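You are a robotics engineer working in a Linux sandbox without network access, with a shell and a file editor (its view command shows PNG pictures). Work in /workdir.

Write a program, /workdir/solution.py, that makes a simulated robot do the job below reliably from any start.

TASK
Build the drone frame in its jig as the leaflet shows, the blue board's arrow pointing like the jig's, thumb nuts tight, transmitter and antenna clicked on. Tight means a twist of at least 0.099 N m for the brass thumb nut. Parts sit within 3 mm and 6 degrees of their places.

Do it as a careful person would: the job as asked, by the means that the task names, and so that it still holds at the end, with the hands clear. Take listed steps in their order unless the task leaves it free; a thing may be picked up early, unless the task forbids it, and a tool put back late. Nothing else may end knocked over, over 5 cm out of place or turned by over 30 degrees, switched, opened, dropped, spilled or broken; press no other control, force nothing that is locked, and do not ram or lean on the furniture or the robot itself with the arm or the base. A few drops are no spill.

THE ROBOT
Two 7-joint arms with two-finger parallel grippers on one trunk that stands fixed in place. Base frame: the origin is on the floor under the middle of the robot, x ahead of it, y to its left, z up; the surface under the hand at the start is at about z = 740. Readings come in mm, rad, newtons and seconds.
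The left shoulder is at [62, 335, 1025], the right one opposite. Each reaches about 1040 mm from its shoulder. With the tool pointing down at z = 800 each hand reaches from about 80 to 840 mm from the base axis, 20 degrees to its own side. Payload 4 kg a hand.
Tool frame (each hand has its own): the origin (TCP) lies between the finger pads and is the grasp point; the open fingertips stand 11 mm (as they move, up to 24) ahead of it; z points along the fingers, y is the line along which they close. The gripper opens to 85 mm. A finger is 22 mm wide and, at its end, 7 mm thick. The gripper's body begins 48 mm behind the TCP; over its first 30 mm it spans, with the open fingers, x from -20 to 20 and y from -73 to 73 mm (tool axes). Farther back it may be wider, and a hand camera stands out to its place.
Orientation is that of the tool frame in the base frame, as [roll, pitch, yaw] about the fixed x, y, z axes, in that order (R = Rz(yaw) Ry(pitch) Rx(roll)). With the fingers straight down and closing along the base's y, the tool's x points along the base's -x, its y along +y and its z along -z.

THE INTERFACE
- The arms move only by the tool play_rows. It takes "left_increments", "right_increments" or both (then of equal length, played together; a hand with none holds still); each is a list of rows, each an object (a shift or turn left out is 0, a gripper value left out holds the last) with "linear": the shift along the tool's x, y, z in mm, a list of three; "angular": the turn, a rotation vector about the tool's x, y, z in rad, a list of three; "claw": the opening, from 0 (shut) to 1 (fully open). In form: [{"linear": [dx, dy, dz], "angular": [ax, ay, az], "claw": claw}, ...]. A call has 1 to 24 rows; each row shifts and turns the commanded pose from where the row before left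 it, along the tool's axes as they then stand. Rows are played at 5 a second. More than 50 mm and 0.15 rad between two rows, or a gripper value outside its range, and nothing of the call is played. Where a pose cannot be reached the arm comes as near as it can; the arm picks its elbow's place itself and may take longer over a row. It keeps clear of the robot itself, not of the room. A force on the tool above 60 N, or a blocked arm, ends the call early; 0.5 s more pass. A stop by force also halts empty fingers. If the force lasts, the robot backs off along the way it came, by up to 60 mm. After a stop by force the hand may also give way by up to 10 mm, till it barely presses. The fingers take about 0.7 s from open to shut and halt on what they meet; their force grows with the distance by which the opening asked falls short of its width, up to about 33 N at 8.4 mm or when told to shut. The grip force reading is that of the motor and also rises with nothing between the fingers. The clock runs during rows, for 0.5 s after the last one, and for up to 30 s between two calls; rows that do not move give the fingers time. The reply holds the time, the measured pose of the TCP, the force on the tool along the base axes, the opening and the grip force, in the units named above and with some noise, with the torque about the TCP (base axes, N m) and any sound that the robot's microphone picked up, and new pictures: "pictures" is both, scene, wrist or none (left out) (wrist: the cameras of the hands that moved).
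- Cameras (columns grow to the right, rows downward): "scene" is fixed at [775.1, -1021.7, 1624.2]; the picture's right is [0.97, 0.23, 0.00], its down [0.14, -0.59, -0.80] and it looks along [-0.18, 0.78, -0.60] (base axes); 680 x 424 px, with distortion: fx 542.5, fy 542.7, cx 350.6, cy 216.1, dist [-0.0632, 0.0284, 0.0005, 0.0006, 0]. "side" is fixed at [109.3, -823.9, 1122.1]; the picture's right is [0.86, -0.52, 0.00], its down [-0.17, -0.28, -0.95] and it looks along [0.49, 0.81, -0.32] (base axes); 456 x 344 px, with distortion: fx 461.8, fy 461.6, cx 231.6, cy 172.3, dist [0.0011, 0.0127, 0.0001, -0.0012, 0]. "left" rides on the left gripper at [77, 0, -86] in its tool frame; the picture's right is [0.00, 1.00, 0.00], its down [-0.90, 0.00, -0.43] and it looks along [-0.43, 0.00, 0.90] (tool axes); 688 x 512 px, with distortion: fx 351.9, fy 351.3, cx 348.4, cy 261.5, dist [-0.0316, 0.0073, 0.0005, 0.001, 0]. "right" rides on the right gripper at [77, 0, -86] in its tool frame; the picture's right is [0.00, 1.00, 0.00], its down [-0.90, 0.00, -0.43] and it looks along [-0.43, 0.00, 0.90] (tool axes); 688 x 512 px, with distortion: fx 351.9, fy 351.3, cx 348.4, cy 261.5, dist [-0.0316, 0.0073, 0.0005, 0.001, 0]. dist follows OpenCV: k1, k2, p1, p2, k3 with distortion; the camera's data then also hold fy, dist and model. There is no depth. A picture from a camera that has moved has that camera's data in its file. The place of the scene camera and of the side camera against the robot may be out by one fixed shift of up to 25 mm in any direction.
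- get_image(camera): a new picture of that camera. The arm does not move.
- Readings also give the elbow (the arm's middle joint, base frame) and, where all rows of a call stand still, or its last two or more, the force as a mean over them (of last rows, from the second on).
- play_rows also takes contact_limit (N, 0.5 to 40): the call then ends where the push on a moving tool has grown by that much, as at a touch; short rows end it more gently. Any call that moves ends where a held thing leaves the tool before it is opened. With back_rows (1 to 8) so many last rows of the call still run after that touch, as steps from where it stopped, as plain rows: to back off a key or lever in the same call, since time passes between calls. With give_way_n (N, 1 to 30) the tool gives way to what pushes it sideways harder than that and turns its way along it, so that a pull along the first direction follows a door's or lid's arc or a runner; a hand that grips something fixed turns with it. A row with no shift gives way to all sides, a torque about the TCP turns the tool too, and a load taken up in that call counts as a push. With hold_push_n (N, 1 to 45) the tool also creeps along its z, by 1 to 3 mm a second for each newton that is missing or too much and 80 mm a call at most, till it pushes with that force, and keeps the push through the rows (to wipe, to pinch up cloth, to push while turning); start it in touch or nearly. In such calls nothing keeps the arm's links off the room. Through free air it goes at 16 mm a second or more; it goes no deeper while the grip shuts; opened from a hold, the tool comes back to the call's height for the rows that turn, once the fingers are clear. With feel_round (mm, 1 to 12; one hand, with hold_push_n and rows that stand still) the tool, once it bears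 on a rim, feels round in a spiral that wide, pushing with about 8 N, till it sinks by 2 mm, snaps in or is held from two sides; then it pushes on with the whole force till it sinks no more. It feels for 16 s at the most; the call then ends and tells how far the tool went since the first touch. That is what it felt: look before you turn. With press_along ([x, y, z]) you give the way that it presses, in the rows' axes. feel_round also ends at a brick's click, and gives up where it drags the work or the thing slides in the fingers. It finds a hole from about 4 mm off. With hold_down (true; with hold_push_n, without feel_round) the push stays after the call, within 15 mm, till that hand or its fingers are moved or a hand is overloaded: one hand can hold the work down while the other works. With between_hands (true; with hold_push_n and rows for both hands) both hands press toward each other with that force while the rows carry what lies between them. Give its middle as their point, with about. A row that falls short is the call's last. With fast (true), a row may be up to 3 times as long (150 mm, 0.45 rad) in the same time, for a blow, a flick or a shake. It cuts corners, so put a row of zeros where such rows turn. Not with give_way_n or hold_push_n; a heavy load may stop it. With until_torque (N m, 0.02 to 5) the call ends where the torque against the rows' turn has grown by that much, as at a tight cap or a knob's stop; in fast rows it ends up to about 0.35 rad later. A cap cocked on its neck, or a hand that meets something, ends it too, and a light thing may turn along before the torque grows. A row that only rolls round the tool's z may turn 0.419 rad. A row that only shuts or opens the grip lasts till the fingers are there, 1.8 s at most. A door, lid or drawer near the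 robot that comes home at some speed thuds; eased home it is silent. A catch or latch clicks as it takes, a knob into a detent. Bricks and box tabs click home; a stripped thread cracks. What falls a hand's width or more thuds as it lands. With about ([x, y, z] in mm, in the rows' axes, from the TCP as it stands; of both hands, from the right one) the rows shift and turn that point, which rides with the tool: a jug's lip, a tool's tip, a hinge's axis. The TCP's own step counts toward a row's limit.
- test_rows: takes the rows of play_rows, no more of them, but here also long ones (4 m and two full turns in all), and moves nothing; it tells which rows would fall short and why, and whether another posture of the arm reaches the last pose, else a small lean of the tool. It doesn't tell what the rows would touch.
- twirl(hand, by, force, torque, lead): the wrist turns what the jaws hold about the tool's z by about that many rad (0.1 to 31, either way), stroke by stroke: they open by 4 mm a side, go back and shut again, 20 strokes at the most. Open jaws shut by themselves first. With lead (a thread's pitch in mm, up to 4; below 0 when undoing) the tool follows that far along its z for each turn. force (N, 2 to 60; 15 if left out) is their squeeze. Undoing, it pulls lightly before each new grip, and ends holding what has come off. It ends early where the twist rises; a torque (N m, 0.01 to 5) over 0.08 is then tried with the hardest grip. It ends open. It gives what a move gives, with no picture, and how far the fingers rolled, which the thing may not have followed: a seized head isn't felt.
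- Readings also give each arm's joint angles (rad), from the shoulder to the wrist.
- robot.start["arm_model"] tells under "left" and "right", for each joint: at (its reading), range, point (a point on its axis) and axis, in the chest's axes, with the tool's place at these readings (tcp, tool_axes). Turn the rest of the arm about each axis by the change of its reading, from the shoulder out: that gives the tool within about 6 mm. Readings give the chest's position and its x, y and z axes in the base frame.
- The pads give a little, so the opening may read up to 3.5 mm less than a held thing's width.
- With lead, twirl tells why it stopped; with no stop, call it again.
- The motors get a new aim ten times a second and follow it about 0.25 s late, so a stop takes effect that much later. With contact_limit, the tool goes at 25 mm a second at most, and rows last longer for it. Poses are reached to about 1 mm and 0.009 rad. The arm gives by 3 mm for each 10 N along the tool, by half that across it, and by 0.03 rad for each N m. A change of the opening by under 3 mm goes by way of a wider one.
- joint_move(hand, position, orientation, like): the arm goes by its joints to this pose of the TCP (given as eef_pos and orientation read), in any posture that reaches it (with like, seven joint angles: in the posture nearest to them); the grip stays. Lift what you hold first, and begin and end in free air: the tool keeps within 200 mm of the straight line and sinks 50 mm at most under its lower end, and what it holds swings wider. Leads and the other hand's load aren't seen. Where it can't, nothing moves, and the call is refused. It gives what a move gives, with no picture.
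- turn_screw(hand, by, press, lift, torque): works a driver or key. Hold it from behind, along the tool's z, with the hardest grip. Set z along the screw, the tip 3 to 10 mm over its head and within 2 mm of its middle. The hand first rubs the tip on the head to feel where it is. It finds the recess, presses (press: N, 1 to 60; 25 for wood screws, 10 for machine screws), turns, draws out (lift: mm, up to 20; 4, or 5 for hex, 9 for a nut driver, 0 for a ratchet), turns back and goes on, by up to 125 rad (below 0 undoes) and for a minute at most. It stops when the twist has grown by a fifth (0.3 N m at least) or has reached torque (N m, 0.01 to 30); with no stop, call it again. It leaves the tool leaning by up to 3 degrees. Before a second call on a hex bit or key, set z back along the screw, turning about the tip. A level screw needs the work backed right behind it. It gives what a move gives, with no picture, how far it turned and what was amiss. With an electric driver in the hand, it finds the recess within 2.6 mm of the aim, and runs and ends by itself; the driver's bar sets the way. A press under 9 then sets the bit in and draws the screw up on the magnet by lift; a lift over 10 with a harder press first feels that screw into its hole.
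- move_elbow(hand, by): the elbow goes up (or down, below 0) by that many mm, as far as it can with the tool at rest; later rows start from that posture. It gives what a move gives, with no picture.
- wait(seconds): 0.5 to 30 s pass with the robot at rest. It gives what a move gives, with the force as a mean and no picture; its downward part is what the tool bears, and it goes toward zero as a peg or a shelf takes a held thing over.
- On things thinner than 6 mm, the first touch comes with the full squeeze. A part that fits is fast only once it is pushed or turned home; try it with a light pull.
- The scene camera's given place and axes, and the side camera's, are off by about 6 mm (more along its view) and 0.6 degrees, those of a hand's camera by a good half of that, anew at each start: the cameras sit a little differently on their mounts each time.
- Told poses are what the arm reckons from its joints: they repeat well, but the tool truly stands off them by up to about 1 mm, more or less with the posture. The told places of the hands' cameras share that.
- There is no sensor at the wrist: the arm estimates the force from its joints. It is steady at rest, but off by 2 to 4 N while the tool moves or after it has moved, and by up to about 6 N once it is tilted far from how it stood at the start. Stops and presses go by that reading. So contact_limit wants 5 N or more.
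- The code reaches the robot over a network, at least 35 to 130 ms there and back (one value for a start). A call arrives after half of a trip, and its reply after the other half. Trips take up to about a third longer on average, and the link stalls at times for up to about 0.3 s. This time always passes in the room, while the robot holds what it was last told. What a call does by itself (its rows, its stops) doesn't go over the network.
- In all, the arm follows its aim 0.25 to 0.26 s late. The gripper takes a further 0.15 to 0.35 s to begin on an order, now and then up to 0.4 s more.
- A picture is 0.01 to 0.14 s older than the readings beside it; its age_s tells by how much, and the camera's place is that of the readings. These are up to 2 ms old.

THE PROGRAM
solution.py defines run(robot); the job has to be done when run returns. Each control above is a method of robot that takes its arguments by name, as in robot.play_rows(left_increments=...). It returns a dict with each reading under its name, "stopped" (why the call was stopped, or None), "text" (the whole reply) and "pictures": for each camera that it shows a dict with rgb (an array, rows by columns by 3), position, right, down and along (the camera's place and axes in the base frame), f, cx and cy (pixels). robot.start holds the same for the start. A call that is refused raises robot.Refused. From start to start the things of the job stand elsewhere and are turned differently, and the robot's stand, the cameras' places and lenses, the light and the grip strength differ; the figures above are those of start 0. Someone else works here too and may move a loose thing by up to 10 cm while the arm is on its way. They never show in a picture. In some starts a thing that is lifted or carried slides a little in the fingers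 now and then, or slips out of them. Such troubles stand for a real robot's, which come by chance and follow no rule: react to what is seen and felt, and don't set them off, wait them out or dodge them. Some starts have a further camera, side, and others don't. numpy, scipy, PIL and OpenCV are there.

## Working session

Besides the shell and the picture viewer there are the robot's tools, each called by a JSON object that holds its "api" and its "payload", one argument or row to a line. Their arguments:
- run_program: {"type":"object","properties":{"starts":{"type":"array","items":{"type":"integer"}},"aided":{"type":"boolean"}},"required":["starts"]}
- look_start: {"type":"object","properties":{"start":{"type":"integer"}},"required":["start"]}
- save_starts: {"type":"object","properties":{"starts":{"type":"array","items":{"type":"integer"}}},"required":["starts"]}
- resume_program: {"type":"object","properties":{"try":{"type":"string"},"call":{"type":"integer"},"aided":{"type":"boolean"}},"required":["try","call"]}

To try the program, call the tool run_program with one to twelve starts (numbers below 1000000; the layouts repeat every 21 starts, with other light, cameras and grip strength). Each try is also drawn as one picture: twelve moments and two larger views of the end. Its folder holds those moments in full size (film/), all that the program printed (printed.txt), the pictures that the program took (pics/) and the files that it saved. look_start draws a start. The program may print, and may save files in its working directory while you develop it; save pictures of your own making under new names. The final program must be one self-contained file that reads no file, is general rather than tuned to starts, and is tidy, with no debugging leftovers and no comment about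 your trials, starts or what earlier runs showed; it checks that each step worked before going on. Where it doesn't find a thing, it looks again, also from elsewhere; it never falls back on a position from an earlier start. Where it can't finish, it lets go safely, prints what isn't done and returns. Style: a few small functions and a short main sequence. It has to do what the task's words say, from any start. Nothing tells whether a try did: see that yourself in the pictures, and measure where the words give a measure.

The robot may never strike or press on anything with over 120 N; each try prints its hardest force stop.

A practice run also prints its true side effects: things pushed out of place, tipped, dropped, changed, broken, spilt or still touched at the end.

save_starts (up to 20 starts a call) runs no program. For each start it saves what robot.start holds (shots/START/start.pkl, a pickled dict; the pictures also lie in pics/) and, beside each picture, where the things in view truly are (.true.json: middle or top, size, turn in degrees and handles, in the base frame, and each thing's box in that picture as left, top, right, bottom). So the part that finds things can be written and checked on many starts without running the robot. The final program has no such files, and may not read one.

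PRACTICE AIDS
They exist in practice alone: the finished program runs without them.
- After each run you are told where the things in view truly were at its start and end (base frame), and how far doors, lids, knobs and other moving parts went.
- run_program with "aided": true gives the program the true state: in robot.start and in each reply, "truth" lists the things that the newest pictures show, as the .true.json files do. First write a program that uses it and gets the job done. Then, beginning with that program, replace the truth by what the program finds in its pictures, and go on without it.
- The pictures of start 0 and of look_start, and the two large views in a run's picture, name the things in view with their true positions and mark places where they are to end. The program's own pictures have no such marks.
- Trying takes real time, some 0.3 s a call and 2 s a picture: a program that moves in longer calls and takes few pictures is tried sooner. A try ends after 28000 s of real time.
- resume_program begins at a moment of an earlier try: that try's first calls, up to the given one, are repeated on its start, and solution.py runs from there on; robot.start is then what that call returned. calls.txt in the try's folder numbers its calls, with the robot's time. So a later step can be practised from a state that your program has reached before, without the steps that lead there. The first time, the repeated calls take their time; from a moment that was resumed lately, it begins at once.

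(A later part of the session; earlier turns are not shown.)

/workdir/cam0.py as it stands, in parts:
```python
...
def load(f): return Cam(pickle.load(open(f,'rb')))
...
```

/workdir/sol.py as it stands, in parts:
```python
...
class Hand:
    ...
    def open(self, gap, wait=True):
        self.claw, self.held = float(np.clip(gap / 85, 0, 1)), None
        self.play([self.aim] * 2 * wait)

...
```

```bash
cd /workdir && cat src/g_*.py src/h_*.py
```

```text
# ---------------------------------------------------------------- choosing grips

LENGTHWISE, CROSSWISE, ANY_WAY = (0, np.pi), (np.pi / 2, -np.pi / 2), tuple(np.arange(16) * np.pi / 8)
ARM_HOLDS = [(12, 0, LENGTHWISE, 12.6, 0.8, 5, 0), (43, 0, LENGTHWISE, 12.6, 0.8, 5, 1), (88.1, 0, ANY_WAY, 29.8, 1.5, 20, 2),
             (88.1, 0, CROSSWISE, 27.7, 9, 28, 2.5)]

# Where a part can be held: x, y, the hand's yaws, width, height of the fingertips and of the part there, drawback.
HOLDS = {"bottom plate": [(x, 0, [yaw], 46, 14, 49, 0.5 + x * np.cos(yaw) / 84) for x in (-42, 42) for yaw in LENGTHWISE],
         "middle plate": [*((x, 0, LENGTHWISE, 34.4, 6, 21, 0) for x in (-PIN, PIN)),
                          *((0, y, CROSSWISE, 34.4, 6, 21, 0) for y in (-PIN, PIN)), (0, 0, ANY_WAY[2::4], 47, 7, 21, 0.5)],
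         "top plate": [(x, 0, LENGTHWISE, 56.2, -4, 2, abs(x) / 30) for x in range(-42, 43, 7)],
         "orange arm": ARM_HOLDS, "silver arm": ARM_HOLDS,
         "transmitter": [(0, 0, LENGTHWISE, 28.2, 2, 10, 0), (0, 0, CROSSWISE, 26.2, 2, 10, 0.5)],
         "red board": [(0, 0, LENGTHWISE + CROSSWISE, 41.2, 0.8, 6.5, 0)],
         "blue board": [(0, 0, LENGTHWISE, 39, 0.8, 7.7, 0), (0, 0, CROSSWISE, 39, 0.8, 6, 1)],
         "spacer": [(0, 0, ANY_WAY, 10.9, 15, 30, 0)], "nut": [(0, 0, ANY_WAY, 16, 3, 10.5, 0)],
         "camera": [(0, 0, LENGTHWISE, 58.8, 5, 18, 0), (21.5, 0, LENGTHWISE, 32.8, 5, 18, 1),
                    *((0, y, CROSSWISE, 16.8, 3, 18, 2) for y in (-28.5, 28.5))],
         "antenna": [(0, 0, ANY_WAY, 16, 41, 56, 0)]}
PITCHES = (0, 0.2, -0.2, 0.4, -0.4, 0.6, -0.6, 0.8, -0.8, 1.0, -1.0)
DETOUR = 3.0

Grip = namedtuple("Grip", "number pose width low drawback")
Plan = namedtuple("Plan", "cost hand grip seat")


@cache
def pad_pose(width, height, pitch):
    """The pitched tool pose that has the pads' lowest corner at z = 0 and, up to that height, their middle at x = 0."""
    pitched = turn(Y * pitch) @ DOWN
    pad = apply(pitched, [(a, 0, fingertip(width) - b) for a in range(-11, 12) for b in range(30)])
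    bottom = pad[:, 2].min()
    return pose((-pad[pad[:, 2] < bottom + height, 0].mean(), 0, -bottom)) @ pitched


def grips(part):
    """Tool poses in the part's frame. A toppled part is taken at the same spots, from the side that now is up."""
    found, toppled, floor = [], tilt(part.pose) > 0.6, part.skin[:, 2].min()
    for x, y, yaws, width, low, high, drawback in HOLDS[part.kind]:
        for yaw in np.add(yaws, np.arctan2(*part.pose[2, 1::-1]) * (toppled and yaws is ANY_WAY)):
            spot, height, over = pose((x, y, low), Z * yaw), high - low, low
            if toppled:
                spot = spot @ pose(Z * height / 2, Y * np.arctan2(*(part.pose @ spot)[2, ::2]))
                level = (part.pose @ spot)[2, 3] - floor
                depth = np.clip(level - 0.8, 2, 7)
                spot, height, over = spot @ pose(-Z * depth), round(1.5 * depth), level - depth
            for pitch in PITCHES:
                found.append(Grip(len(found), spot @ pad_pose(width, height, pitch), width, over, drawback + abs(pitch)))
    return found


def upset(kind, grip):
    """How far from upright a part that is held so is laid down: not at all, so little that it rights itself, or on its side."""
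    lean, most = np.pi - tilt(grip), 1.08 if grip[2, 0] > 0 else 0.86
    least = max(lean - most, 0) + 0.03 * (lean > most)
    return least if least < (0.1 if kind in ("spacer", "antenna") else 0.4) else np.clip(1.3, least, lean)


def crowding(tool, gap, things):
    """How far the hand cuts into the room it should keep; it keeps the more, the farther from its fingertips."""
    hand, tip = gripper(round(gap)), fingertip(gap)
    things = [thing for thing in things if norm(thing.middle - tool[:3, 3]) < thing.shape.radius + 130]
    skin = np.r_[hand.skin[::7], hand.skin[hand.skin[:, 2] > tip - 8]]
    own = apply(tool, skin)
    others = apply(inverse(tool), np.vstack([thing.skin[::2] for thing in things if thing.shape.radius < 100] + [Z]))
    room = np.r_[np.minimum(clearance(own, things), own[:, 2] - TABLE), distance(hand.solids, others)]
    return max(np.max(np.clip((tip - np.r_[skin[:, 2], others[:, 2]] - 12) / 12, 0, 10) - room), 0)


def hindrance(bench, tool, grip, views):
    """The cost of what the hand would meet there: known things, other things, and wood right under the fingertips."""
    cut = crowding(tool, grip.width + 11, bench.things)
    clutter = bench.clutter(apply(tool, gripper(round(grip.width + 11)).skin[::3]))
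    soles = apply(tool, [(x, side * (grip.width / 2 + y), fingertip(grip.width) - 3)
                         for x, y, side in product(range(-13, 14, 2), (5, 11), (-1, 1))])
    wood = np.mean([view.paint_at(soles, "wood") > 0.5 for view in views]) if len(views) and grip.low < 0 else 0
    return cut * (cut + 1) + np.sqrt(clutter) / 5 + 12 * wood


def best_plan(bench, part, seats, last=None, views=()):
    """The handiest way to take a part: straight to one of the seats, or else to lay it down somewhere."""
    choices = grips(part)
    numbers, poses, _, _, drawbacks = map(np.array, zip(*choices))
    leans, tools = np.pi - tilt(poses), part.pose @ poses
    awry = 5 * leans + 99 * (leans > (0.01 if part.kind in FASTENED else 0.41))
    detour = DETOUR + np.minimum(leans, 1) ** 2 + 4 * np.array([upset(part.kind, grip) for grip in poses])
    for tool in bench.tried:
        drawbacks += 1.5 * (norm(tools[:, :3, 3] - tool[:3, 3]) < 20) * (tools[:, :3, 1] @ tool[:3, 1]) ** 6
    plans = []
    for hand in bench.hands:
        taking = drawbacks + hand.strain(tools) + 0.3 * (norm(difference(hand.rest, hand.tool)) < 30)
        taking -= 0.8 * (numbers == last.grip.number) + 0.4 if last and hand is last.hand else 0
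        for goal in [*seats, None]:
            costs = taking + (detour if goal is None else awry + hand.strain(bench.frame @ goal @ poses))
            plans += [Plan(cost, hand, grip, goal) for cost, grip in zip(costs, choices) if cost < 90]
    best, at_pick = Plan(90, None, None, None), {}
    for plan in sorted(plans, key=lambda plan: plan.cost):
        grip = plan.grip
        if plan.cost >= best.cost:
            break
        if grip.number not in at_pick:
            at_pick[grip.number] = hindrance(bench, part.pose @ grip.pose, grip, views)
        cost = plan.cost + at_pick[grip.number]
        if cost < best.cost and plan.seat is not None:
            cost += 2 * crowding(bench.frame @ plan.seat @ grip.pose, grip.width + 8, bench.things) ** 2
        best = min(best, plan._replace(cost=cost - 0.1), key=lambda plan: plan.cost)
    trace("plan", part, best.cost, best.hand and best.hand.side, best.grip and best.grip.pose, best.seat is not None, len(at_pick))
    if not best.hand:
        raise Failed(f"the {part.kind} cannot be gripped")
    return best


def vantage(hand, part, near):
    """A high tool pose that shows the part from as different a side as can be from the pose near it."""
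    def merit(tool):
        camera = tool @ hand.mount
        local = apply(inverse(camera), part.skin)
        behind = hidden(gripper(85, False).solids, apply(inverse(tool), part.skin), (hand.mount @ hand.mounting.pose)[:3, 3])
        seen = ((np.abs(local[:, :2]) < local[:, 2:] * (0.85, 0.6)).all(1) & ~behind).mean()
        parallax = norm(unit(camera[:3, 3] - part.middle) - unit((near @ hand.mount)[:3, 3] - part.middle))
        return 2 * seen + parallax - 9 * (norm(hand.wrist(tool)) > REACH or tool[0, 3] > max(hand.fence, near[0, 3]))

    sideways = (-70, -35, 0, 35, 70) if near[0, 3] < hand.fence else (0,)
    return max((pose((x, y, CRUISE - near[2, 3])) @ near for x, y in product(range(-105, 71, 35), sideways)), key=merit)


def free_place(bench, hand):
    """A pose for the held part on bare table, in easy reach of both hands: upright, or else with its top toward them."""
    part, grip, fingers = hand.held, inverse(hand.hold), gripper(round(hand.gap + 9)).skin
    others = [thing for thing in bench.things if thing is not part]
    stance = turn(unit(swing(grip[:3, 2], -Z)) * upset(part.kind, grip)) @ pose(-part.shape.middle)
    height = TABLE - apply(stance, np.vstack([part.shape.skin, apply(grip, fingers)]))[:, 2].min()
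    places = np.array([pose((x, y, height), Z * yaw) @ stance
                       for x, y, yaw in product(range(320, 720, 25), range(-350, 351, 25), ANY_WAY)])
    costs = norm(places[:, :2, 3] - (450, 0)) / 150 + hand.strain(places @ grip) + 1.5 * places[:, 0, 2]
    for room, place in product((30, 14), places[np.argsort(costs)][:(costs < 90).sum()]):
        ground = apply(place, part.shape.skin[::3]) * (1, 1, 0) + Z * (TABLE + 1)
        if clearance(ground, others).min() > room and crowding(place @ grip, hand.gap + 12, others) < 4 \
                and not bench.clutter(np.vstack([ground + (*corner * room / 2, 0) for corner in CORNERS] + [ground])) \
                and bench.clutter(apply(place @ grip, fingers[::3])) < 40 - room:
            return place
    return hand.source


def lying_on(bench, part):
    """A loose part that clearly lies on this one, if there is one."""
    base = part.shape.solids[:1]
    for other in part.near(bench.loose, 0):
        underside = apply(inverse(part.pose), other.skin[other.shape.skin[:, 2] == 0])
        over = plan_distance(base, *underside.T[:2]) < 0
        if over.mean() > 0.03 and underside[over, 2].mean() > base[0, 6] - 0.5 and tilt(part.pose) < 0.6:
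            return other
    return None


def in_the_way(bench):
    """A loose part that stands where the frame is to be built, if there is one."""
    frame = [Thing(kind, bench.jig.pose @ seat) for kind, seat in bench.todo if kind in ("bottom plate", *ARMS)]
    return next((part for part in bench.loose if part.shape.radius < 40 and clearance(part.skin, frame).min() < 25), None)


# ---------------------------------------------------------------- handling

# How far above its seat a part first meets what guides it.
ENTRY = {"bottom plate": 6.5, "orange arm": 46.6, "silver arm": 46.6, "middle plate": 41.6, "transmitter": 6.1,
         "red board": 19.2, "blue board": 12.7, "spacer": 39.6, "camera": 30, "top plate": 9.6, "nut": 7.6, "antenna": 5.5}
THREAD, LEAD, TIGHT = 3.8, 0.7, 0.099
ATTEMPTS = 26


def at_rest(bench, part):
    """The part's pose if it stands level, or lies flat on the table or the jig's base."""
    centre, lean = pose(part.shape.middle), np.round(tilt(part.pose) / np.pi * 2) * np.pi / 2
    spin = unit(np.cross(Z, part.pose[:3, 2])) * (lean - tilt(part.pose))
    place = nudged(part.pose @ centre, np.r_[0, 0, 0, spin]) @ inverse(centre)
    floor = TABLE + 9 * (clearance(np.array([(*part.middle[:2], TABLE + 4)]), [bench.jig])[0] < 0)
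    return raised(place, floor - lowest(part.shape, place)) if lean else place


def locate(bench, part, views):
    """Refines a loose part's pose in close pictures, trusting the last one most; in doubt, it rests level."""
    for view in views[:-1]:
        view.error.expect(0.05 + 0.4 * min(norm(difference(view.tool, views[-1].tool)[3:]), 1), 0.0003, pose())
    height, toppled, results = 1.5 * len(views), tilt(part.pose) > np.pi / 4, []
    guesses = [(part.pose, height, 2 / part.shape.radius, 0), (at_rest(bench, part), *((0.5, 0.02) if toppled else (height, 1e-3)), 0.03)]
    if part.kind == "nut":
        guesses += [(place @ part.shape.flip, height, lean, bonus - 0.02) for place, height, lean, bonus in guesses]
    for place, height, lean, bonus in guesses:
        part.expect((3, 3, height), (lean, lean, 0.08), place)
        results.append((refit(part, views, bench.things) + bonus, part.pose))
    part.pose = max(results, key=lambda result: result[0])[1]
    if part.kind != "spacer":
        part.pose = oriented(part, views, part.near(bench.things)).pose
    score = likeness(part, views[-1:], bench.things)
    trace("located", part, score, [result[0] for result in results])
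    if score < 0.25:
        raise Failed(f"the {part.kind} is not where it was")


def pick(bench, part, seats):
    """Looks at the part from above and from close by, and takes it. Tells the plan that it went by."""
    plan, views = best_plan(bench, part, seats), []
    for _ in range(6):
        hand, near = bench.use(plan.hand), part.pose @ plan.grip.pose @ pose(-35 * Z)
        views = [view for view in views if view.hand is hand]
        hand.open(plan.grip.width + 11 if views else 85, wait=False)
        hand.travel(near if views else vantage(hand, part, near))
        if len(views) > 1 and norm(difference(near, views[-1].tool) * (1, 1, 1, 30, 30, 30)) < 25:
            bench.tried.append(part.pose @ plan.grip.pose)
            grasp(hand, part, plan.grip)
            return plan
        views.append(hand.look())
        locate(bench, part, views)
        plan = best_plan(bench, part, seats, plan, views)
    raise Failed(f"no grip on the {part.kind} is found")


def grasp(hand, part, grip):
    """Thin parts are taken as deep as what they lie on allows; a mere edge is pinched gently, as it would spring out."""
    hand.move(raised(part.pose @ grip.pose, 7), within=0.6)
    advance = fingertip(grip.width) - fingertip(hand.gap)
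    deeper = 2.0 * (grip.low < 1)
    short = hand.lower(7 + deeper) - deeper
    if short > 2.5 - min(grip.low, 0):
        raise Failed(f"the fingers do not get round the {part.kind}")
    touched = hand.reply["stopped"]
    if touched:
        hand.move(raised(hand.aim, advance))
    hand.open(grip.width - 3 if touched and grip.low < 0 else 0)
    if abs(hand.gap - grip.width + 1) > 3:
        raise Failed(f"the fingers missed the {part.kind}")
    slip = (inverse(part.pose @ grip.pose) @ hand.tool)[:3, 3] * (1, 0, 1)
    hand.held, hand.hold, hand.source = part, inverse(grip.pose @ pose(slip)), part.pose
    trace("grasped", slip)


def measure_held(hand, view):
    """Refines where the part sits in the fingers; if that is far from where it was, it has slid."""
    part, results = hand.held, []
    for shift, pitch, bonus in (((0.5, 0.3, 0.6), 0.005, 0.04), ((2, 0.3, 4), 0.1, 0)):
        part.expect(shift, (0.01, pitch, 0.015), view.tool @ hand.hold, view.tool[:3, :3])
        results.append((refit(part, [view]) + bonus, part.pose))
    score, part.pose = max(results, key=lambda result: result[0])
    trace("held", difference(inverse(view.tool) @ part.pose, hand.hold), [result[0] for result in results])
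    hand.hold = inverse(view.tool) @ part.pose
    return score


def lay_down(bench, hand):
    part, place = hand.held, free_place(bench, hand)
    hand.travel(raised(place, 18) @ inverse(hand.hold))
    measure_held(hand, hand.look())
    hand.move(raised(place, 8) @ inverse(hand.hold))
    hand.lower(12)
    let_go(hand)
    part.pose, bench.tried = place, []


def let_go(hand):
    hand.open(hand.gap + 9)
    hand.move(raised(hand.aim, 45))


def line_up(bench, hand, seat):
    """Brings the held part just over its guides, going by pictures that show both."""
    part = hand.held
    hand.travel(raised(bench.frame @ seat, ENTRY[part.kind] + 10) @ inverse(hand.hold))
    for count in range(4):
        view = hand.look()
        bench.measure(view)
        if measure_held(hand, view) < 0.2:
            raise Failed(f"the {part.kind} sits awry in the fingers")
        goal = raised(bench.frame @ seat, ENTRY[part.kind] + 2.5)
        off = norm(difference(goal, part.pose)[:3])
        trace("off", difference(goal, part.pose))
        hand.move(goal @ inverse(hand.hold), within=0.25 if count else None)
        if count and off < 2.5:
            return


def guides_of(bench, part):
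    """The seat on whose guides the part already is, if any."""
    return bench.seat_of(part, ENTRY[part.kind] - 2, 0.3)


def true_up(bench, hand, seat):
    """Sets the held part straight over its seat, at about the height it has."""
    goal = bench.frame @ seat
    hand.move(raised(goal, hand.held.pose[2, 3] - goal[2, 3] + 0.5) @ inverse(hand.hold))


def push_home(bench, hand, seat):
    """Lowers the held part along its guides, and rubs it round where it sticks. A nut goes down to its thread."""
    part, goal = hand.held, raised(bench.frame @ seat, THREAD * (hand.held.kind == "nut"))
    hand.heard = ""
    for push in (9, 14, 20, None):
        hand.lower(max(part.pose[2, 3] - goal[2, 3], 0) + 2, 8)
        trace("short", part.kind, part.pose[2, 3] - goal[2, 3], difference(goal, part.pose))
        if "snap" in hand.heard if part.kind in CLICKING else part.pose[2, 3] - goal[2, 3] < 1.2:
            return True
        if push:
            hand.feel_in(push, 3)
            true_up(bench, hand, seat)
    return False


def tighten(hand, seat):
    """Starts the held nut, and runs it down its thread until the twist is well over what counts as tight."""
    hand.held = None
    hand.call("twirl", by=2, lead=LEAD)
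    hand.move(upright(apply(seat, Z * (THREAD + 3 + fingertip(16))), attitude(hand.aim)[3]), within=0.4)
    for _ in range(6):
        hand.call("twirl", by=31, lead=LEAD, torque=1.5 * TIGHT)
        why = hand.reply["text"].partition("stopped:")[2]
        trace("twirled", why)
        if hand.gap < 18:
            break
        if "rose to the torque" in why or any(float(twist) > 1.1 * TIGHT for twist in re.findall(r"about (\S+) N m", why)):
            return
    raise Failed("a nut does not get tight")


def seated(bench, hand, part, seat):
    """Tells whether a new picture shows the part in its seat, and the right way round."""
    view = hand.look()
    bench.measure(view)
    part.expect((0.7, 0.7, 1), 0.015, bench.frame @ seat)
    score = refit(part, [view], bench.things)
    part.pose = oriented(part, [view], part.near(bench.things)).pose
    trace("seated", part.kind, difference(part.pose, bench.frame @ seat), score)
    return score > 0.35 and bench.seat_of(part) is not None


def insert(bench, hand, seat):
    part = hand.held
    for again in (False, True):
        if again or guides_of(bench, part) is None:
            line_up(bench, hand, seat)
        else:
            true_up(bench, hand, seat)
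        if push_home(bench, hand, seat):
            break
    else:
        raise Failed(f"the {part.kind} does not go on")
    if part.kind == "nut":
        tighten(hand, bench.frame @ seat)
    let_go(hand)
    if not (part.kind in FASTENED or seated(bench, hand, part, seat)):
        raise Failed(f"the {part.kind} does not sit right")
    trace("fastened", part.kind in FASTENED and seated(bench, hand, part, seat))
    bench.file(part, bench.built, seat)


def free_hands(bench):
    """Gets the hands empty and clear."""
    for hand in bench.hands:
        if hand.held:
            hand.lower(min(hand.held.skin[:, 2].min() - TABLE - 90, 0), 15)
            lay_down(bench, hand)
        hand.retreat()


def advance(bench):
    """Builds in the leaflet's next part, or does what must come first: moves a part away, or sets one upright or nearer."""
    kind, seat = bench.todo[0]
    trace("step", bench, kind)
    if all(part.kind != kind for part in bench.loose):
        return bench.find(kind, [bench.frame @ seat])
    wanted = min((part for part in bench.loose if part.kind == kind), key=lambda part: norm(part.middle - bench.jig.middle))
    part = in_the_way(bench) or lying_on(bench, wanted) or wanted
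    guided = guides_of(bench, part)
    try:
        plan = pick(bench, part, [] if part is not wanted else ways_round(kind, seat) if guided is None else [guided])
        return lay_down(bench, plan.hand) if plan.seat is None else insert(bench, plan.hand, plan.seat)
    except Failed:
        bench.file(part, bench.astray)
        raise


def build(bench):
    """Works through the leaflet. After a trouble it frees the hands, finds the part again and goes on."""
    attempts, last = Counter(), "it makes no headway"
    while bench.todo:
        attempts[len(bench.todo)] += 1
        if attempts[len(bench.todo)] > ATTEMPTS:
            raise Lost(last)
        try:
            if not bench.fixed:
                bench.get_ready()
            elif bench.astray:
                free_hands(bench)
                bench.find_again(bench.astray[0])
            else:
                advance(bench)
        except Failed as trouble:
            trace("TROUBLE", trouble)
            last = trouble


def run(robot):
    bench = Bench(robot)
    try:
        build(bench)
        print("The frame is built.")
    except Lost as trouble:
        print(f"Not finished: {trouble}. Still to fit:", ", ".join(kind for kind, _ in bench.todo))
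    for _ in range(3):
        with suppress(Failed):
            free_hands(bench)
            bench.use(None)
            break
```

```bash
cd /workdir && cat p_sep.py dev.py build.py ex
```

```text
def fresh_bench(robot):
    import glob
    for f in glob.glob("/workdir/runs/018_start*/state00.pkl"):
        L = {k: p for k, p, _ in _pk.load(open(f, "rb"))["loose"]}
        T = {t["name"]: t for t in robot.start["truth"]}
        if norm(L["top plate"][:2, 3] - T["top plate"]["centre"][:2]) < 4:
            b = resume_bench(robot, f.split("/")[-2], 0)
            for h in b.hands:
                h.claw = 1.0
            return b
def tell(robot, what, *hands):
    T = {t["name"]: t for t in robot.get_image(camera="scene")["truth"]}
    try:
        m, t = T["middle plate"], T["top plate"]
        rel = apply(turn(-Z * np.radians(m["yaw"])), np.subtract(t["centre"], m["centre"]))
        s = f"rel {rel.round().tolist()} yaw {t['yaw']-m['yaw']:.0f} tilt {m['tilt']},{t['tilt']} foot {m['foot_top_z'][0]:.0f},{t['foot_top_z'][0]:.0f}"
    except KeyError:
        s = "unseen"
    r = hands[0].reply
    trace("EXP", what, s, *[f"F{r[h.side+'_wrist_force']} T{r[h.side+'_wrist_torque']} g{r[h.side+'_finger_gap']}" for h in hands])
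def run(robot):
    bench = fresh_bench(robot)
    while not bench.built:
        try:
            if bench.astray:
                free_hands(bench); bench.find_again(bench.astray[0])
            advance(bench)
        except Failed as e:
            trace("TROUBLE", e)
    mid, top = (next(p for p in bench.loose if p.kind == k) for k in ("middle plate", "top plate"))
    rel = inverse(mid.pose) @ top.pose
    studs = np.c_[CORNERS * STUD, [BED + 9] * 4]
    seats = [seat_at(*2 * STUD * shift, 7, yaw) @ inverse(rel) for shift in ((1, 0), (-1, 0), (0, 1), (0, -1)) for yaw in LENGTHWISE]
    room = [distance(mid.shape.solids, apply(inverse(seat), studs)).min() for seat in seats]
    seats = [seat for seat, r in zip(seats, room) if r > max(room) - 0.5]
    pad = apply(rel, np.c_[outline(top.shape.solids[1], 3)[0], np.zeros(len(outline(top.shape.solids[1], 3)[0]))])
    global DETOUR
    DETOUR = 30
    plan = pick(bench, mid, seats)
    a = plan.hand; b = next(h for h in bench.hands if h is not a)
    hook = plan.seat @ rel
    trace("EXP", "hook", hook, max(room))
    a.travel(raised(bench.frame @ plan.seat, 53) @ inverse(a.hold))
    for attempt in range(4):
        for count in range(3):
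            view = a.look(); top.pose = mid.pose @ rel; bench.measure(view); measure_held(a, view)
            top.expect((1, 1, 0.3), (0.003, 0.003, 0.02), mid.pose @ rel); s = refit(top, [view], [mid]); rel = inverse(mid.pose) @ top.pose
            goal = raised(bench.frame @ hook, 45.5)
            trace("EXP", "off", difference(goal, top.pose), s, rel)
            a.move(goal @ inverse(a.hold @ rel), within=0.25)
        short = a.lower(45)
        tell(robot, f"lowered {short:.1f}", a)
        if short < 3:
            break
        a.move(raised(a.aim, 50 - short))
    else:
        return
    a.open(a.gap + 9); a.move(raised(a.aim, 40)); tell(robot, "released", a)
    view = a.look(); bench.measure(view); top.pose = mid.pose @ rel
    mid.expect((2, 2, 8), (0.12, 0.12, 0.03)); trace("EXP", "relocated", refit(mid, [view], bench.things), mid)
    tools = [mid.pose @ pose(Z * 4, Z * k * np.pi / 2) @ pad_pose(27.5, 15, 0) for k in range(4)]
    tool = min(tools, key=lambda t: a.strain(t) + crowding(t, 27.5, bench.built))
    a.open(27.5); a.travel(tool @ pose(-Z * 25)); a.move(tool @ pose(-Z * 20), within=0.5); a.play(a.line(tool, 3) + [tool], contact_limit=8)
    over = pad[plan_distance(mid.shape.solids[:1], *pad.T[:2]) < 0].mean(0)
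    centre, axis, home = apply(mid.pose, over), mid.pose[:3, 2], a.aim
    tell(robot, f"spanner about {over.round()}", a)
    sign = np.sign(np.cross(a.tool[:3, 3] - centre, bench.jig.middle - centre)[2])
    for w in np.arange(0.12, 0.7, 0.05):
        g = pose(centre, sign * w * axis) @ pose(-centre) @ home
        a.play(a.line(g) + [g] * 2); tell(robot, f"twist {w:.2f} went {norm(difference(a.tool, home)[3:]):.2f}", a)
        if a.reply["stopped"] or abs(a.reply[a.side + "_wrist_torque"][2]) > 4:
            trace("EXP", a.reply["stopped"]); break
        a.aim = g
    p = robot.get_image(camera=a.side)["pictures"][a.side]; trace("picture", a, p)


import pickle as _pk, time as _time, sys as _sys
_LOG = []
_N = [0, 0.0]
def _fmt(a):
    if isinstance(a, Thing):
        return f"<{a.kind} {_fmt(a.pose)}>"
    if isinstance(a, np.ndarray) and a.shape == (4, 4):
        if a[2, 2] < -0.2:
            t = attitude(a); return f"[{t[0]:.2f} {t[1]:.2f} {t[2]:.2f} y{np.degrees(t[3]):.1f} l{np.degrees(t[4]):.1f},{np.degrees(t[5]):.1f}]"
        l = swing(Z, a[:3, 2]); b = turn(-l) @ a
        return f"[{a[0,3]:.2f} {a[1,3]:.2f} {a[2,3]:.2f} y{np.degrees(np.arctan2(b[1,0],b[0,0])):.1f} t{np.degrees(l[0]):.1f},{np.degrees(l[1]):.1f}]"
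    if isinstance(a, np.ndarray) and a.shape == (6,):
        return "(" + " ".join(f"{v:.2f}" for v in np.r_[a[:3], np.degrees(a[3:])]) + ")"
    if isinstance(a, np.ndarray):
        return str(np.round(a, 2).tolist())
    if isinstance(a, (float, np.floating)):
        return f"{a:.2f}"
    if isinstance(a, (list, tuple)):
        return "[" + ", ".join(_fmt(v) for v in a) + "]"
    return str(a)
def trace(what, *args):
    if what == "play":
        h, n, o = args; r = h.reply; _N[1] = r["time"]
        extra = {k: v for k, v in r.items() if not k.startswith(("left_", "right_", "chest", "left joints allow", "right joints allow")) and k not in ("text", "time", "pictures", "truth", "stopped")}
        o = {k: v for k, v in o.items() if k != "press_along"}
        line = f"   . {h.side[0]} {n} {o or ''} {_fmt(h.tool)} e{_fmt(difference(h.tool, h.aim))} g{h.gap} F{h.force.tolist()} q{np.round(h.joints,1).tolist()} {r['stopped'] or ''} {extra or ''}"
    elif what == "picture":
        h, p = args; _N[0] += 1
        with open(f"v{_N[0]:03d}.pkl", "wb") as f:
            q = dict(p); q["rgb"] = cv2.imencode(".png", p["rgb"])[1]
            _pk.dump(dict(picture=q, side=h.side, gap=h.gap, tool=h.tool, mount=h.mount, mounting=h.mounting.pose, grey=getattr(h, 'grey', None)), f)
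        line = f"   # picture {_N[0]}"
    elif what == "step":
        b, kind = args; n = len(b.built)
        pack = lambda ts: [(t.kind, t.pose, t.seat) for t in ts]
        _pk.dump(dict(time=_N[1], pic=_N[0], home=b.home, **dict(zip(['origin'], _N[2:])), fixed=pack(b.fixed), built=pack(b.built), loose=pack(b.loose),
                      hands=[{k: getattr(h, k) for k in ("aim", "claw", "fence", "edge", "mount", "grey", "shoulder", "sense", "rest")} | dict(mounting=h.mounting.pose) for h in b.hands]), open(f"s{_N[1]:06.1f}.pkl", "wb"))
        import os, shutil
        if not os.path.exists(f"state{n:02d}.pkl"):
            shutil.copy(f"s{_N[1]:06.1f}.pkl", f"state{n:02d}.pkl")
        line = f"STEP {n} {kind} cpu {_time.process_time():.0f}"
    else:
        line = what + " " + " ".join(_fmt(a) for a in args)
    with open("log.txt", "a") as f:
        f.write(f"{_N[1]:7.1f} {line}\n")


def resume_bench(robot, run, n):
    import glob
    d = _pk.load(open(f"/workdir/runs/{run}/state{n:02d}.pkl" if isinstance(n, int) else [f for f in sorted(glob.glob(f"/workdir/runs/{run}/s[0-9]*.pkl")) if float(f[-10:-4]) <= n][-1], "rb")); b = Bench.__new__(Bench); b.hands = []
    for side, s in zip(("left", "right"), d["hands"]):
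        h = Hand.__new__(Hand); h.edge = 690 if side == "left" else 440; h.__dict__.update(s); h.robot, h.side, h.held, h.hold, h.heard, h.stuck, h.posture = robot, side, None, None, "", False, np.array([0, .4, 0, 1.4, 0, 1.4, 0])
        h.mounting = Guess(s["mounting"], 1e-4, 1e-6); b.hands.append(h)
        if robot:
            h.note(robot.start if "left_eef_pos" in robot.start else robot.wait(seconds=0.5)); h.aim = h.tool
    def thing(k, p, seat):
        t = Thing(k, p); t.seat = seat; return t
    b.fixed, b.built, b.loose = ([thing(*a) for a in d[k]] for k in ("fixed", "built", "loose"))
    b.jig, b.home, b.views, b.astray, b.tried = b.fixed[0], d["home"], [], [], []
    _N[2:] = [d.get("origin", run)]
    for i in [*range(1, 10), *range(13, 22)]:
        v = _pk.load(open(f"/workdir/runs/{_N[2]}/v{i:03d}.pkl", "rb")); p = v["picture"]; p["rgb"] = cv2.imdecode(p["rgb"], 1)
        h = b.hands[v["side"] == "right"]; g = getattr(h, "gap", 85), getattr(h, "tool", h.aim); h.gap, h.tool = v["gap"], v.get("tool", camera_pose(p) @ inverse(h.mount)); b.views.append(View(h, p)); h.gap, h.tool = g
    return b
import sys,glob,re
# build.py [final] [extra files...]
args=sys.argv[1:]; final='final' in args
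text=''.join(open(f).read() for f in sorted(glob.glob('/workdir/src/*.py')))
if final:
    text=''.join(l for l in text.splitlines(True) if not l.strip().startswith('trace('))
else:
    text+=open('/workdir/dev.py').read()
    open('/workdir/sol.py','w').write(text)
    text+=''.join(open(f).read() for f in args)
open('/workdir/solution.py','w').write(text)
compile(text,'solution.py','exec'); print(len(text.splitlines()),'lines')
#!/bin/bash
for d in runs/$1_start*; do echo == $d; grep -E "EXP|TROUBLE" $d/log.txt | sed -E 's/ q\[[^]]*\]//; s/, /,/g; s/\.0([],])/\1/g; s/EXP //; s/^ +//' | cut -c1-${W:-130}; done
```

```bash
cd /workdir && ls runs | tail -30 | tr '\n' ' '; echo; python -c "import mujoco" 2>&1 | tail -1; for r in 021 022; do for d in runs/${r}_start166; do [ -d $d ] && { echo == $d; grep -E "EXP|TROUBLE" $d/log.txt | sed -E 's/, /,/g; s/\.0([],])/\1/g; s/EXP //; s/^ +//' | cut -c1-150; }; done; done; W=150 ./ex 023
```

```text
017_start113 017_start114 018_start147 018_start148 018_start149 018_start152 018_start153 018_start154 018_start157 018_start159 018_start162 018_start165 018_start166 018_start167 019_start149 019_start154 019_start165 020_start157 020_start166 021_start149 021_start154 021_start157 021_start165 022_start149 022_start154 022_start157 022_start165 023_start154 023_start157 023_start165 
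== runs/023_start154
81.1 hook [84.00 0.00 31.00 y0.0 t0,0] 17.32
86.0 off (0.74 -0.84 -5.79 -0.60 0.36 -0.14) 0.64 [39.78 5.85 -0.84 y-84.7 t0.3,0.1]
93.8 off (-0.36 -0.26 -0.23 -0.48 0.15 0.04) 0.66 [39.78 5.76 -0.79 y-84.8 t0.7,0]
101.5 off (0.38 0.21 -0.45 -0.25 -0.01 0.00) 0.70 [39.77 5.70 -0.85 y-84.8 t0.9,0]
109.3 lowered -1.7 rel [40,5,-10] yaw -85 tilt 1,1 foot 770,770 F[0.5,0.5,2] T[-0.04,0.16,0.33] g34.1
111.5 released rel [39,7,-10] yaw -85 tilt 6,6 foot 767,764 F[0.5,0.2,1.4] T[-0.09,-0.02,0.07] g43.7
112.4 relocated 0.62 <middle plate [598.95 13.48 770.56 y-4.8 t5.9,0.2]>
121.0 spanner about [40. -2. -1.] rel [39,7,-10] yaw -85 tilt 6,6 foot 767,764 F[0.9,-1.9,0.3] T[0.17,0.13,0.07] g27.6
122.2 twist 0.12 went 0.12 rel [39,7,-10] yaw -85 tilt 6,6 foot 767,764 F[3.5,-3.8,1.8] T[0.4,0.38,0.05] g27.6
123.5 twist 0.17 went 0.17 rel [39,7,-10] yaw -85 tilt 6,6 foot 767,764 F[0.7,-1.4,1.7] T[0.13,0.11,0.05] g27.6
124.8 twist 0.22 went 0.22 rel [39,7,-10] yaw -85 tilt 6,6 foot 767,764 F[1.5,-1.3,1.8] T[-0.09,0.28,0.13] g27.6
126.0 twist 0.27 went 0.27 rel [39,7,-10] yaw -85 tilt 6,6 foot 767,764 F[0.1,-1,0.7] T[-0.1,0.07,0.02] g27.6
127.3 twist 0.32 went 0.32 rel [39,7,-10] yaw -85 tilt 6,6 foot 767,764 F[0.6,-2,1.8] T[0.12,0.16,0.16] g27.6
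128.6 twist 0.37 went 0.37 rel [39,7,-10] yaw -85 tilt 6,6 foot 767,764 F[0.5,-2.2,2] T[0.1,0.18,0.17] g27.6
129.9 twist 0.42 went 0.42 rel [39,7,-10] yaw -85 tilt 6,6 foot 767,764 F[0.7,-1.9,1.4] T[0.05,0.07,-0.02] g27.6
131.2 twist 0.47 went 0.47 rel [39,7,-10] yaw -85 tilt 6,6 foot 767,764 F[1.3,-1.3,0.7] T[-0.11,0.25,0.04] g27.6
132.5 twist 0.52 went 0.52 rel [40,5,-10] yaw -85 tilt 2,2 foot 770,768 F[-0.9,-2.3,1.4] T[-0.02,-0.09,-0.05] g27.3
133.7 twist 0.57 went 0.57 rel [40,6,-10] yaw -85 tilt 1,2 foot 770,768 F[0.8,-1.5,0.8] T[0.06,0.12,0.04] g27.6
135.0 twist 0.62 went 0.62 rel [40,6,-10] yaw -85 tilt 1,2 foot 770,768 F[1,0.1,0.4] T[-0.11,0.18,0.1] g27.6
136.3 twist 0.67 went 0.67 rel [40,6,-10] yaw -85 tilt 3,3 foot 769,767 F[-1.3,-1.3,-0.4] T[-0.08,0.13,0.1] g27.3
== runs/023_start157
63.9 hook [84.00 0.00 31.00 y-0.0 t0,-0] 53.38
68.9 off (-0.02 -1.05 -7.75 0.03 0.42 -0.04) 0.57 [-27.20 -42.73 -0.96 y83.3 t-1.1,-0.9]
71.6 off (0.30 0.10 0.62 -0.04 -0.05 -0.04) 0.58 [-27.19 -42.75 -1.00 y83.3 t-1.1,-0.9]
78.9 off (-0.53 -0.15 0.00 0.00 -0.04 0.00) 0.62 [-27.15 -42.40 -1.04 y83.3 t-1.1,-0.9]
91.0 lowered -2.1 rel [-28,-42,-11] yaw 83 tilt 1,1 foot 769,769 F[0.2,-0.2,-0.3] T[0.11,-0.25,0.1] g34.1
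93.4 released rel [-27,-43,4] yaw 83 tilt 19,20 foot 750,753 F[-0.6,0.7,-0.8] T[-0.07,-0.21,0.1] g43.7
94.2 relocated 0.55 <middle plate [615.80 -74.64 758.95 y-173.5 t18.6,2]>
== runs/023_start165
115.6 hook [0.00 -42.00 31.00 y-0.0 t-0,-0] 8.59
122.8 off (-1.04 0.66 -8.91 0.37 0.42 -0.44) 0.48 [45.61 7.89 -1.10 y-11.5 t-0.1,-0.4]
125.7 off (0.46 -0.55 -0.55 0.36 0.33 0.30) 0.58 [45.58 7.87 -1.14 y-11.6 t0.2,-0.7]
131.6 off (-0.17 0.28 -0.04 0.06 0.26 0.04) 0.62 [45.58 7.97 -1.23 y-11.6 t0.4,-0.9]
143.6 lowered -1.1 rel [45,8,-11] yaw 168 tilt 1,1 foot 771,770 F[1.2,0.6,0.4] T[-0.02,0.32,0.07] g34.0
145.6 released rel [45,8,-10] yaw 169 tilt 1,2 foot 766,765 F[0.6,1.4,-0.6] T[-0.06,0.1,0.02] g43.5
146.3 relocated 0.77 <middle plate [578.88 -6.04 767.80 y-78.9 t0.5,-1.8]>
158.2 spanner about [47.  6. -1.] rel [45,8,-10] yaw 169 tilt 1,2 foot 766,765 F[0.4,0,-0.1] T[-0.15,0.18,-0.05] g27.5
159.4 twist 0.12 went 0.12 rel [45,8,-11] yaw 168 tilt 2,2 foot 766,765 F[-3.8,0.4,0.8] T[0.12,0.43,0] g27.5
160.6 twist 0.17 went 0.17 rel [45,8,-11] yaw 168 tilt 1,2 foot 766,765 F[-10.6,0.3,2.9] T[0.24,0.12,0.02] g28.0
161.8 twist 0.22 went 0.20 rel [45,8,-11] yaw 169 tilt 1,2 foot 766,765 F[-14.3,1.3,3.3] T[0.21,0.25,0.89] g28.5
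163.7 twist 0.27 went 0.22 rel [45,8,-11] yaw 168 tilt 1,1 foot 767,765 F[-19.3,0.9,6] T[-0.09,0.2,1.73] g28.5
164.9 twist 0.32 went 0.24 rel [45,8,-11] yaw 168 tilt 1,1 foot 767,766 F[-24.7,3,9.4] T[-0.13,0.14,2.67] g28.8
166.1 twist 0.37 went 0.26 rel [45,8,-11] yaw 168 tilt 1,1 foot 767,766 F[-27.8,4.2,9.9] T[-0.26,0.41,3.66] g29.2
167.3 twist 0.42 went 0.28 rel [45,8,-12] yaw 168 tilt 1,0 foot 767,766 F[-31.9,4.3,10.1] T[-0.31,0.51,4.48] g29.5
167.3 None
```

```bash
cd /workdir && W=170 ./ex 020; python - <<'E'
import json,glob
for s in (1,19):
    f=glob.glob(f'shots/{s}/pics/*scene.true.json')+glob.glob(f'shots/{s}/*scene*.true.json')
    d=json.load(open(f[0]))
    for t in (d if isinstance(d,list) else d.get('things',d)):
        if 'plate' in t['name']: print(s,t)
E
```

```text
== runs/020_start157
24.8 place [480.00 225.00 741.40 y22.5 t0,0] [0.00 15.77 29.50 y90.0 l-0,-0] [-12.67,-90.17,2.13]
33.7 down rel [-27,-42,-11] yaw 84 tilt 1,1 foot 751,749 F[-1.2,-0.2,0.1] T[0.11,-0.27,0.03] g34.1 F[0.1,-1.1,-0.8] T[0.09,0,0] g85.2
42.6 pressed rel [-27,-41,-15] yaw 83 tilt 7,5 foot 746,739 F[-8.5,-10.1,42.3] T[0.03,0.49,0.34] g0.0 F[3.3,3.6,-1.2] T[0.1,-0.27,0.29] g34.1
44.6 pull rel [-28,-40,-15] yaw 83 tilt 7,6 foot 747,739 F[5.4,-4,-3.5] T[0.13,-0.15,0.43] g34.1 F[-9.4,-5.6,39.9] T[0.32,0.07,0.03] g0.0
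46.6 pull rel [-26,-41,-15] yaw 84 tilt 7,6 foot 747,739 F[6.2,-9.7,-2.7] T[-0.07,-0.34,0.33] g34.1 F[-7,-1.1,40.5] T[0.62,0.02,-0.04] g0.0
48.7 pull rel [-27,-41,-16] yaw 84 tilt 8,6 foot 747,740 F[7.2,-15,-2.9] T[-0.18,-0.29,0.31] g34.1 F[-6,3.5,40.6] T[0.67,0.04,-0.06] g0.0
50.7 pull rel [-27,-40,-16] yaw 83 tilt 8,6 foot 747,740 F[8.9,-20.5,-2.3] T[-0.11,-0.43,0.15] g34.1 F[-4.9,9.2,40.1] T[1.04,0.18,0.01] g0.0
52.7 pull rel [-27,-41,-16] yaw 83 tilt 8,7 foot 747,740 F[11.5,-25.8,-3.3] T[-0.39,-0.12,0.05] g34.1 F[-5.9,13.7,40.5] T[1.06,0.24,-0.06] g0.0
54.7 pull rel [-27,-41,-16] yaw 83 tilt 8,6 foot 747,740 F[9.3,-26.7,-1.1] T[-0.44,-0.48,0.01] g34.1 F[-6.4,17.1,39.9] T[1.04,0.05,-0.17] g0.0
56.2 pull rel [-27,-40,-15] yaw 83 tilt 8,6 foot 746,739 F[-0.8,0.4,0.4] T[0.01,-0.25,0.04] g0.0 F[-3.9,7.3,41] T[0.69,0.36,-0.11] g0.0
56.2 wait rel [-28,-41,-15] yaw 83 tilt 8,5 foot 745,739 F[-0.2,0.4,0] T[-0.09,-0.17,0.07] g0.0 F[-1.4,1.1,43.4] T[0.39,0.1,-0.04] g0.0
56.2 wait rel [-28,-41,-15] yaw 82 tilt 8,5 foot 745,739 F[-0.6,1.2,-0.5] T[-0.21,-0.12,0.04] g0.0 F[0.3,-2.7,43.6] T[0.12,0.11,-0.05] g0.0
== runs/020_start166
26.8 place [355.00 -100.00 741.40 y112.5 t0,0] [-0.00 -15.89 29.12 y90.0 l-0,-0] [-125.8,-27.06,1.75]
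34.9 down rel [-81,-7,-10] yaw 47 tilt 1,1 foot 740,740 F[0,1.7,2.5] T[-0.26,0.07,0.01] g33.9 F[0.8,-0.6,0.6] T[0.12,-0.01,-0.12] g85.0
43.5 pressed rel [-80,-6,-12] yaw 46 tilt 1,0 foot 741,740 F[-8.2,-2.1,42] T[-0.19,-0.1,0.14] g0.0 F[1.5,0.9,2] T[0.12,0,0.23] g33.9
45.6 pull rel [-79,-8,-12] yaw 47 tilt 1,0 foot 741,740 F[6.9,-7.8,-2] T[0.14,0.11,0.24] g34.3 F[-7.4,1.2,41.1] T[0.1,-0.15,0.12] g0.0
47.6 pull rel [-81,-7,-12] yaw 46 tilt 1,0 foot 741,740 F[9.6,-14.8,-3.7] T[0.13,0.01,0.17] g34.3 F[-9.2,7,41.2] T[0.33,-0.2,-0.11] g0.0
49.6 pull rel [-80,-7,-12] yaw 46 tilt 1,0 foot 741,740 F[12.8,-18.8,-6.3] T[0.07,0.06,0.36] g34.3 F[-9.4,11.3,40.4] T[0.65,-0.03,0.02] g0.0
51.7 pull rel [-80,-7,-13] yaw 46 tilt 2,0 foot 741,740 F[12.5,-22.1,-6.2] T[0.29,0.08,0.32] g34.3 F[-8.5,12.3,39.8] T[0.63,-0.14,-0.14] g0.0
53.7 pull rel [-81,-7,-13] yaw 46 tilt 2,0 foot 741,740 F[11.6,-19.9,-5.2] T[0.11,0.07,0.12] g34.3 F[-7.2,14,39.4] T[0.6,-0.04,-0.06] g0.0
55.8 pull rel [-80,-6,-13] yaw 45 tilt 2,1 foot 741,740 F[10.9,-20.8,-5.9] T[0.1,-0.1,-0.18] g34.3 F[-7.4,15.3,36.8] T[0.65,-0.08,-0.05] g0.0
57.8 pull rel [-81,-7,-13] yaw 44 tilt 2,1 foot 741,740 F[13.8,-23.9,-7.4] T[0.29,0.18,-0.11] g34.3 F[-9.2,18.1,33.4] T[0.75,-0.09,-0.06] g0.0
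59.8 pull rel [-81,-7,-11] yaw 45 tilt 2,2 foot 742,740 F[-1,-0.9,-0.2] T[0.28,-0.24,0.09] g33.9 F[-11.4,15.4,37.1] T[0.3,-0.01,0.05] g0.0
61.9 pull rel [-82,-6,-11] yaw 44 tilt 2,2 foot 742,740 F[-0.6,-0.4,0.9] T[0.31,-0.24,-0.08] g33.9 F[-11.4,15.5,37.5] T[0.27,-0.01,0.04] g0.0
61.9 wait rel [-81,-6,-11] yaw 44 tilt 2,2 foot 743,740 F[-0.5,0.2,0.6] T[0.17,-0.01,0.18] g33.9 F[-11.8,15.3,37.6] T[0.31,-0.1,0.03] g0.0
61.9 wait rel [-81,-6,-11] yaw 44 tilt 2,2 foot 743,740 F[-0.6,0.3,-0.2] T[0.13,-0.13,0.18] g33.9 F[-11.8,15.2,37.6] T[0.29,-0.05,0.01] g0.0
1 {'name': 'bottom plate', 'centre': [382.0, 197.0, 765.0], 'size': [160.0, 58.0, 50.0], 'yaw': -47.0, 'tilt': 0, 'foot_top_z': [740.0, 790.0], 'box': [334, 113, 363, 152]}
1 {'name': 'middle plate', 'centre': [633.0, 220.0, 765.0], 'size': [158.0, 56.0, 22.0], 'yaw': 23.0, 'tilt': 1, 'foot_top_z': [753.0, 777.0], 'box': [398, 136, 451, 152]}
1 {'name': 'top plate', 'centre': [659.0, 242.0, 754.0], 'size': [104.0, 56.0, 4.0], 'yaw': -78.0, 'tilt': 0, 'foot_top_z': [752.0, 756.0], 'box': [424, 131, 443, 155]}
19 {'name': 'bottom plate', 'centre': [436.0, 299.0, 765.0], 'size': [160.0, 58.0, 50.0], 'yaw': 77.0, 'tilt': 0, 'foot_top_z': [740.0, 790.0], 'box': [297, 112, 336, 153]}
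19 {'name': 'middle plate', 'centre': [683.0, 186.0, 764.0], 'size': [158.0, 56.0, 22.0], 'yaw': -134.0, 'tilt': 3, 'foot_top_z': [749.0, 778.0], 'box': [358, 154, 413, 189]}
19 {'name': 'top plate', 'centre': [732.0, 249.0, 756.0], 'size': [104.0, 56.0, 4.0], 'yaw': -87.0, 'tilt': 4, 'foot_top_z': [750.0, 762.0], 'box': [397, 144, 417, 173]}
```

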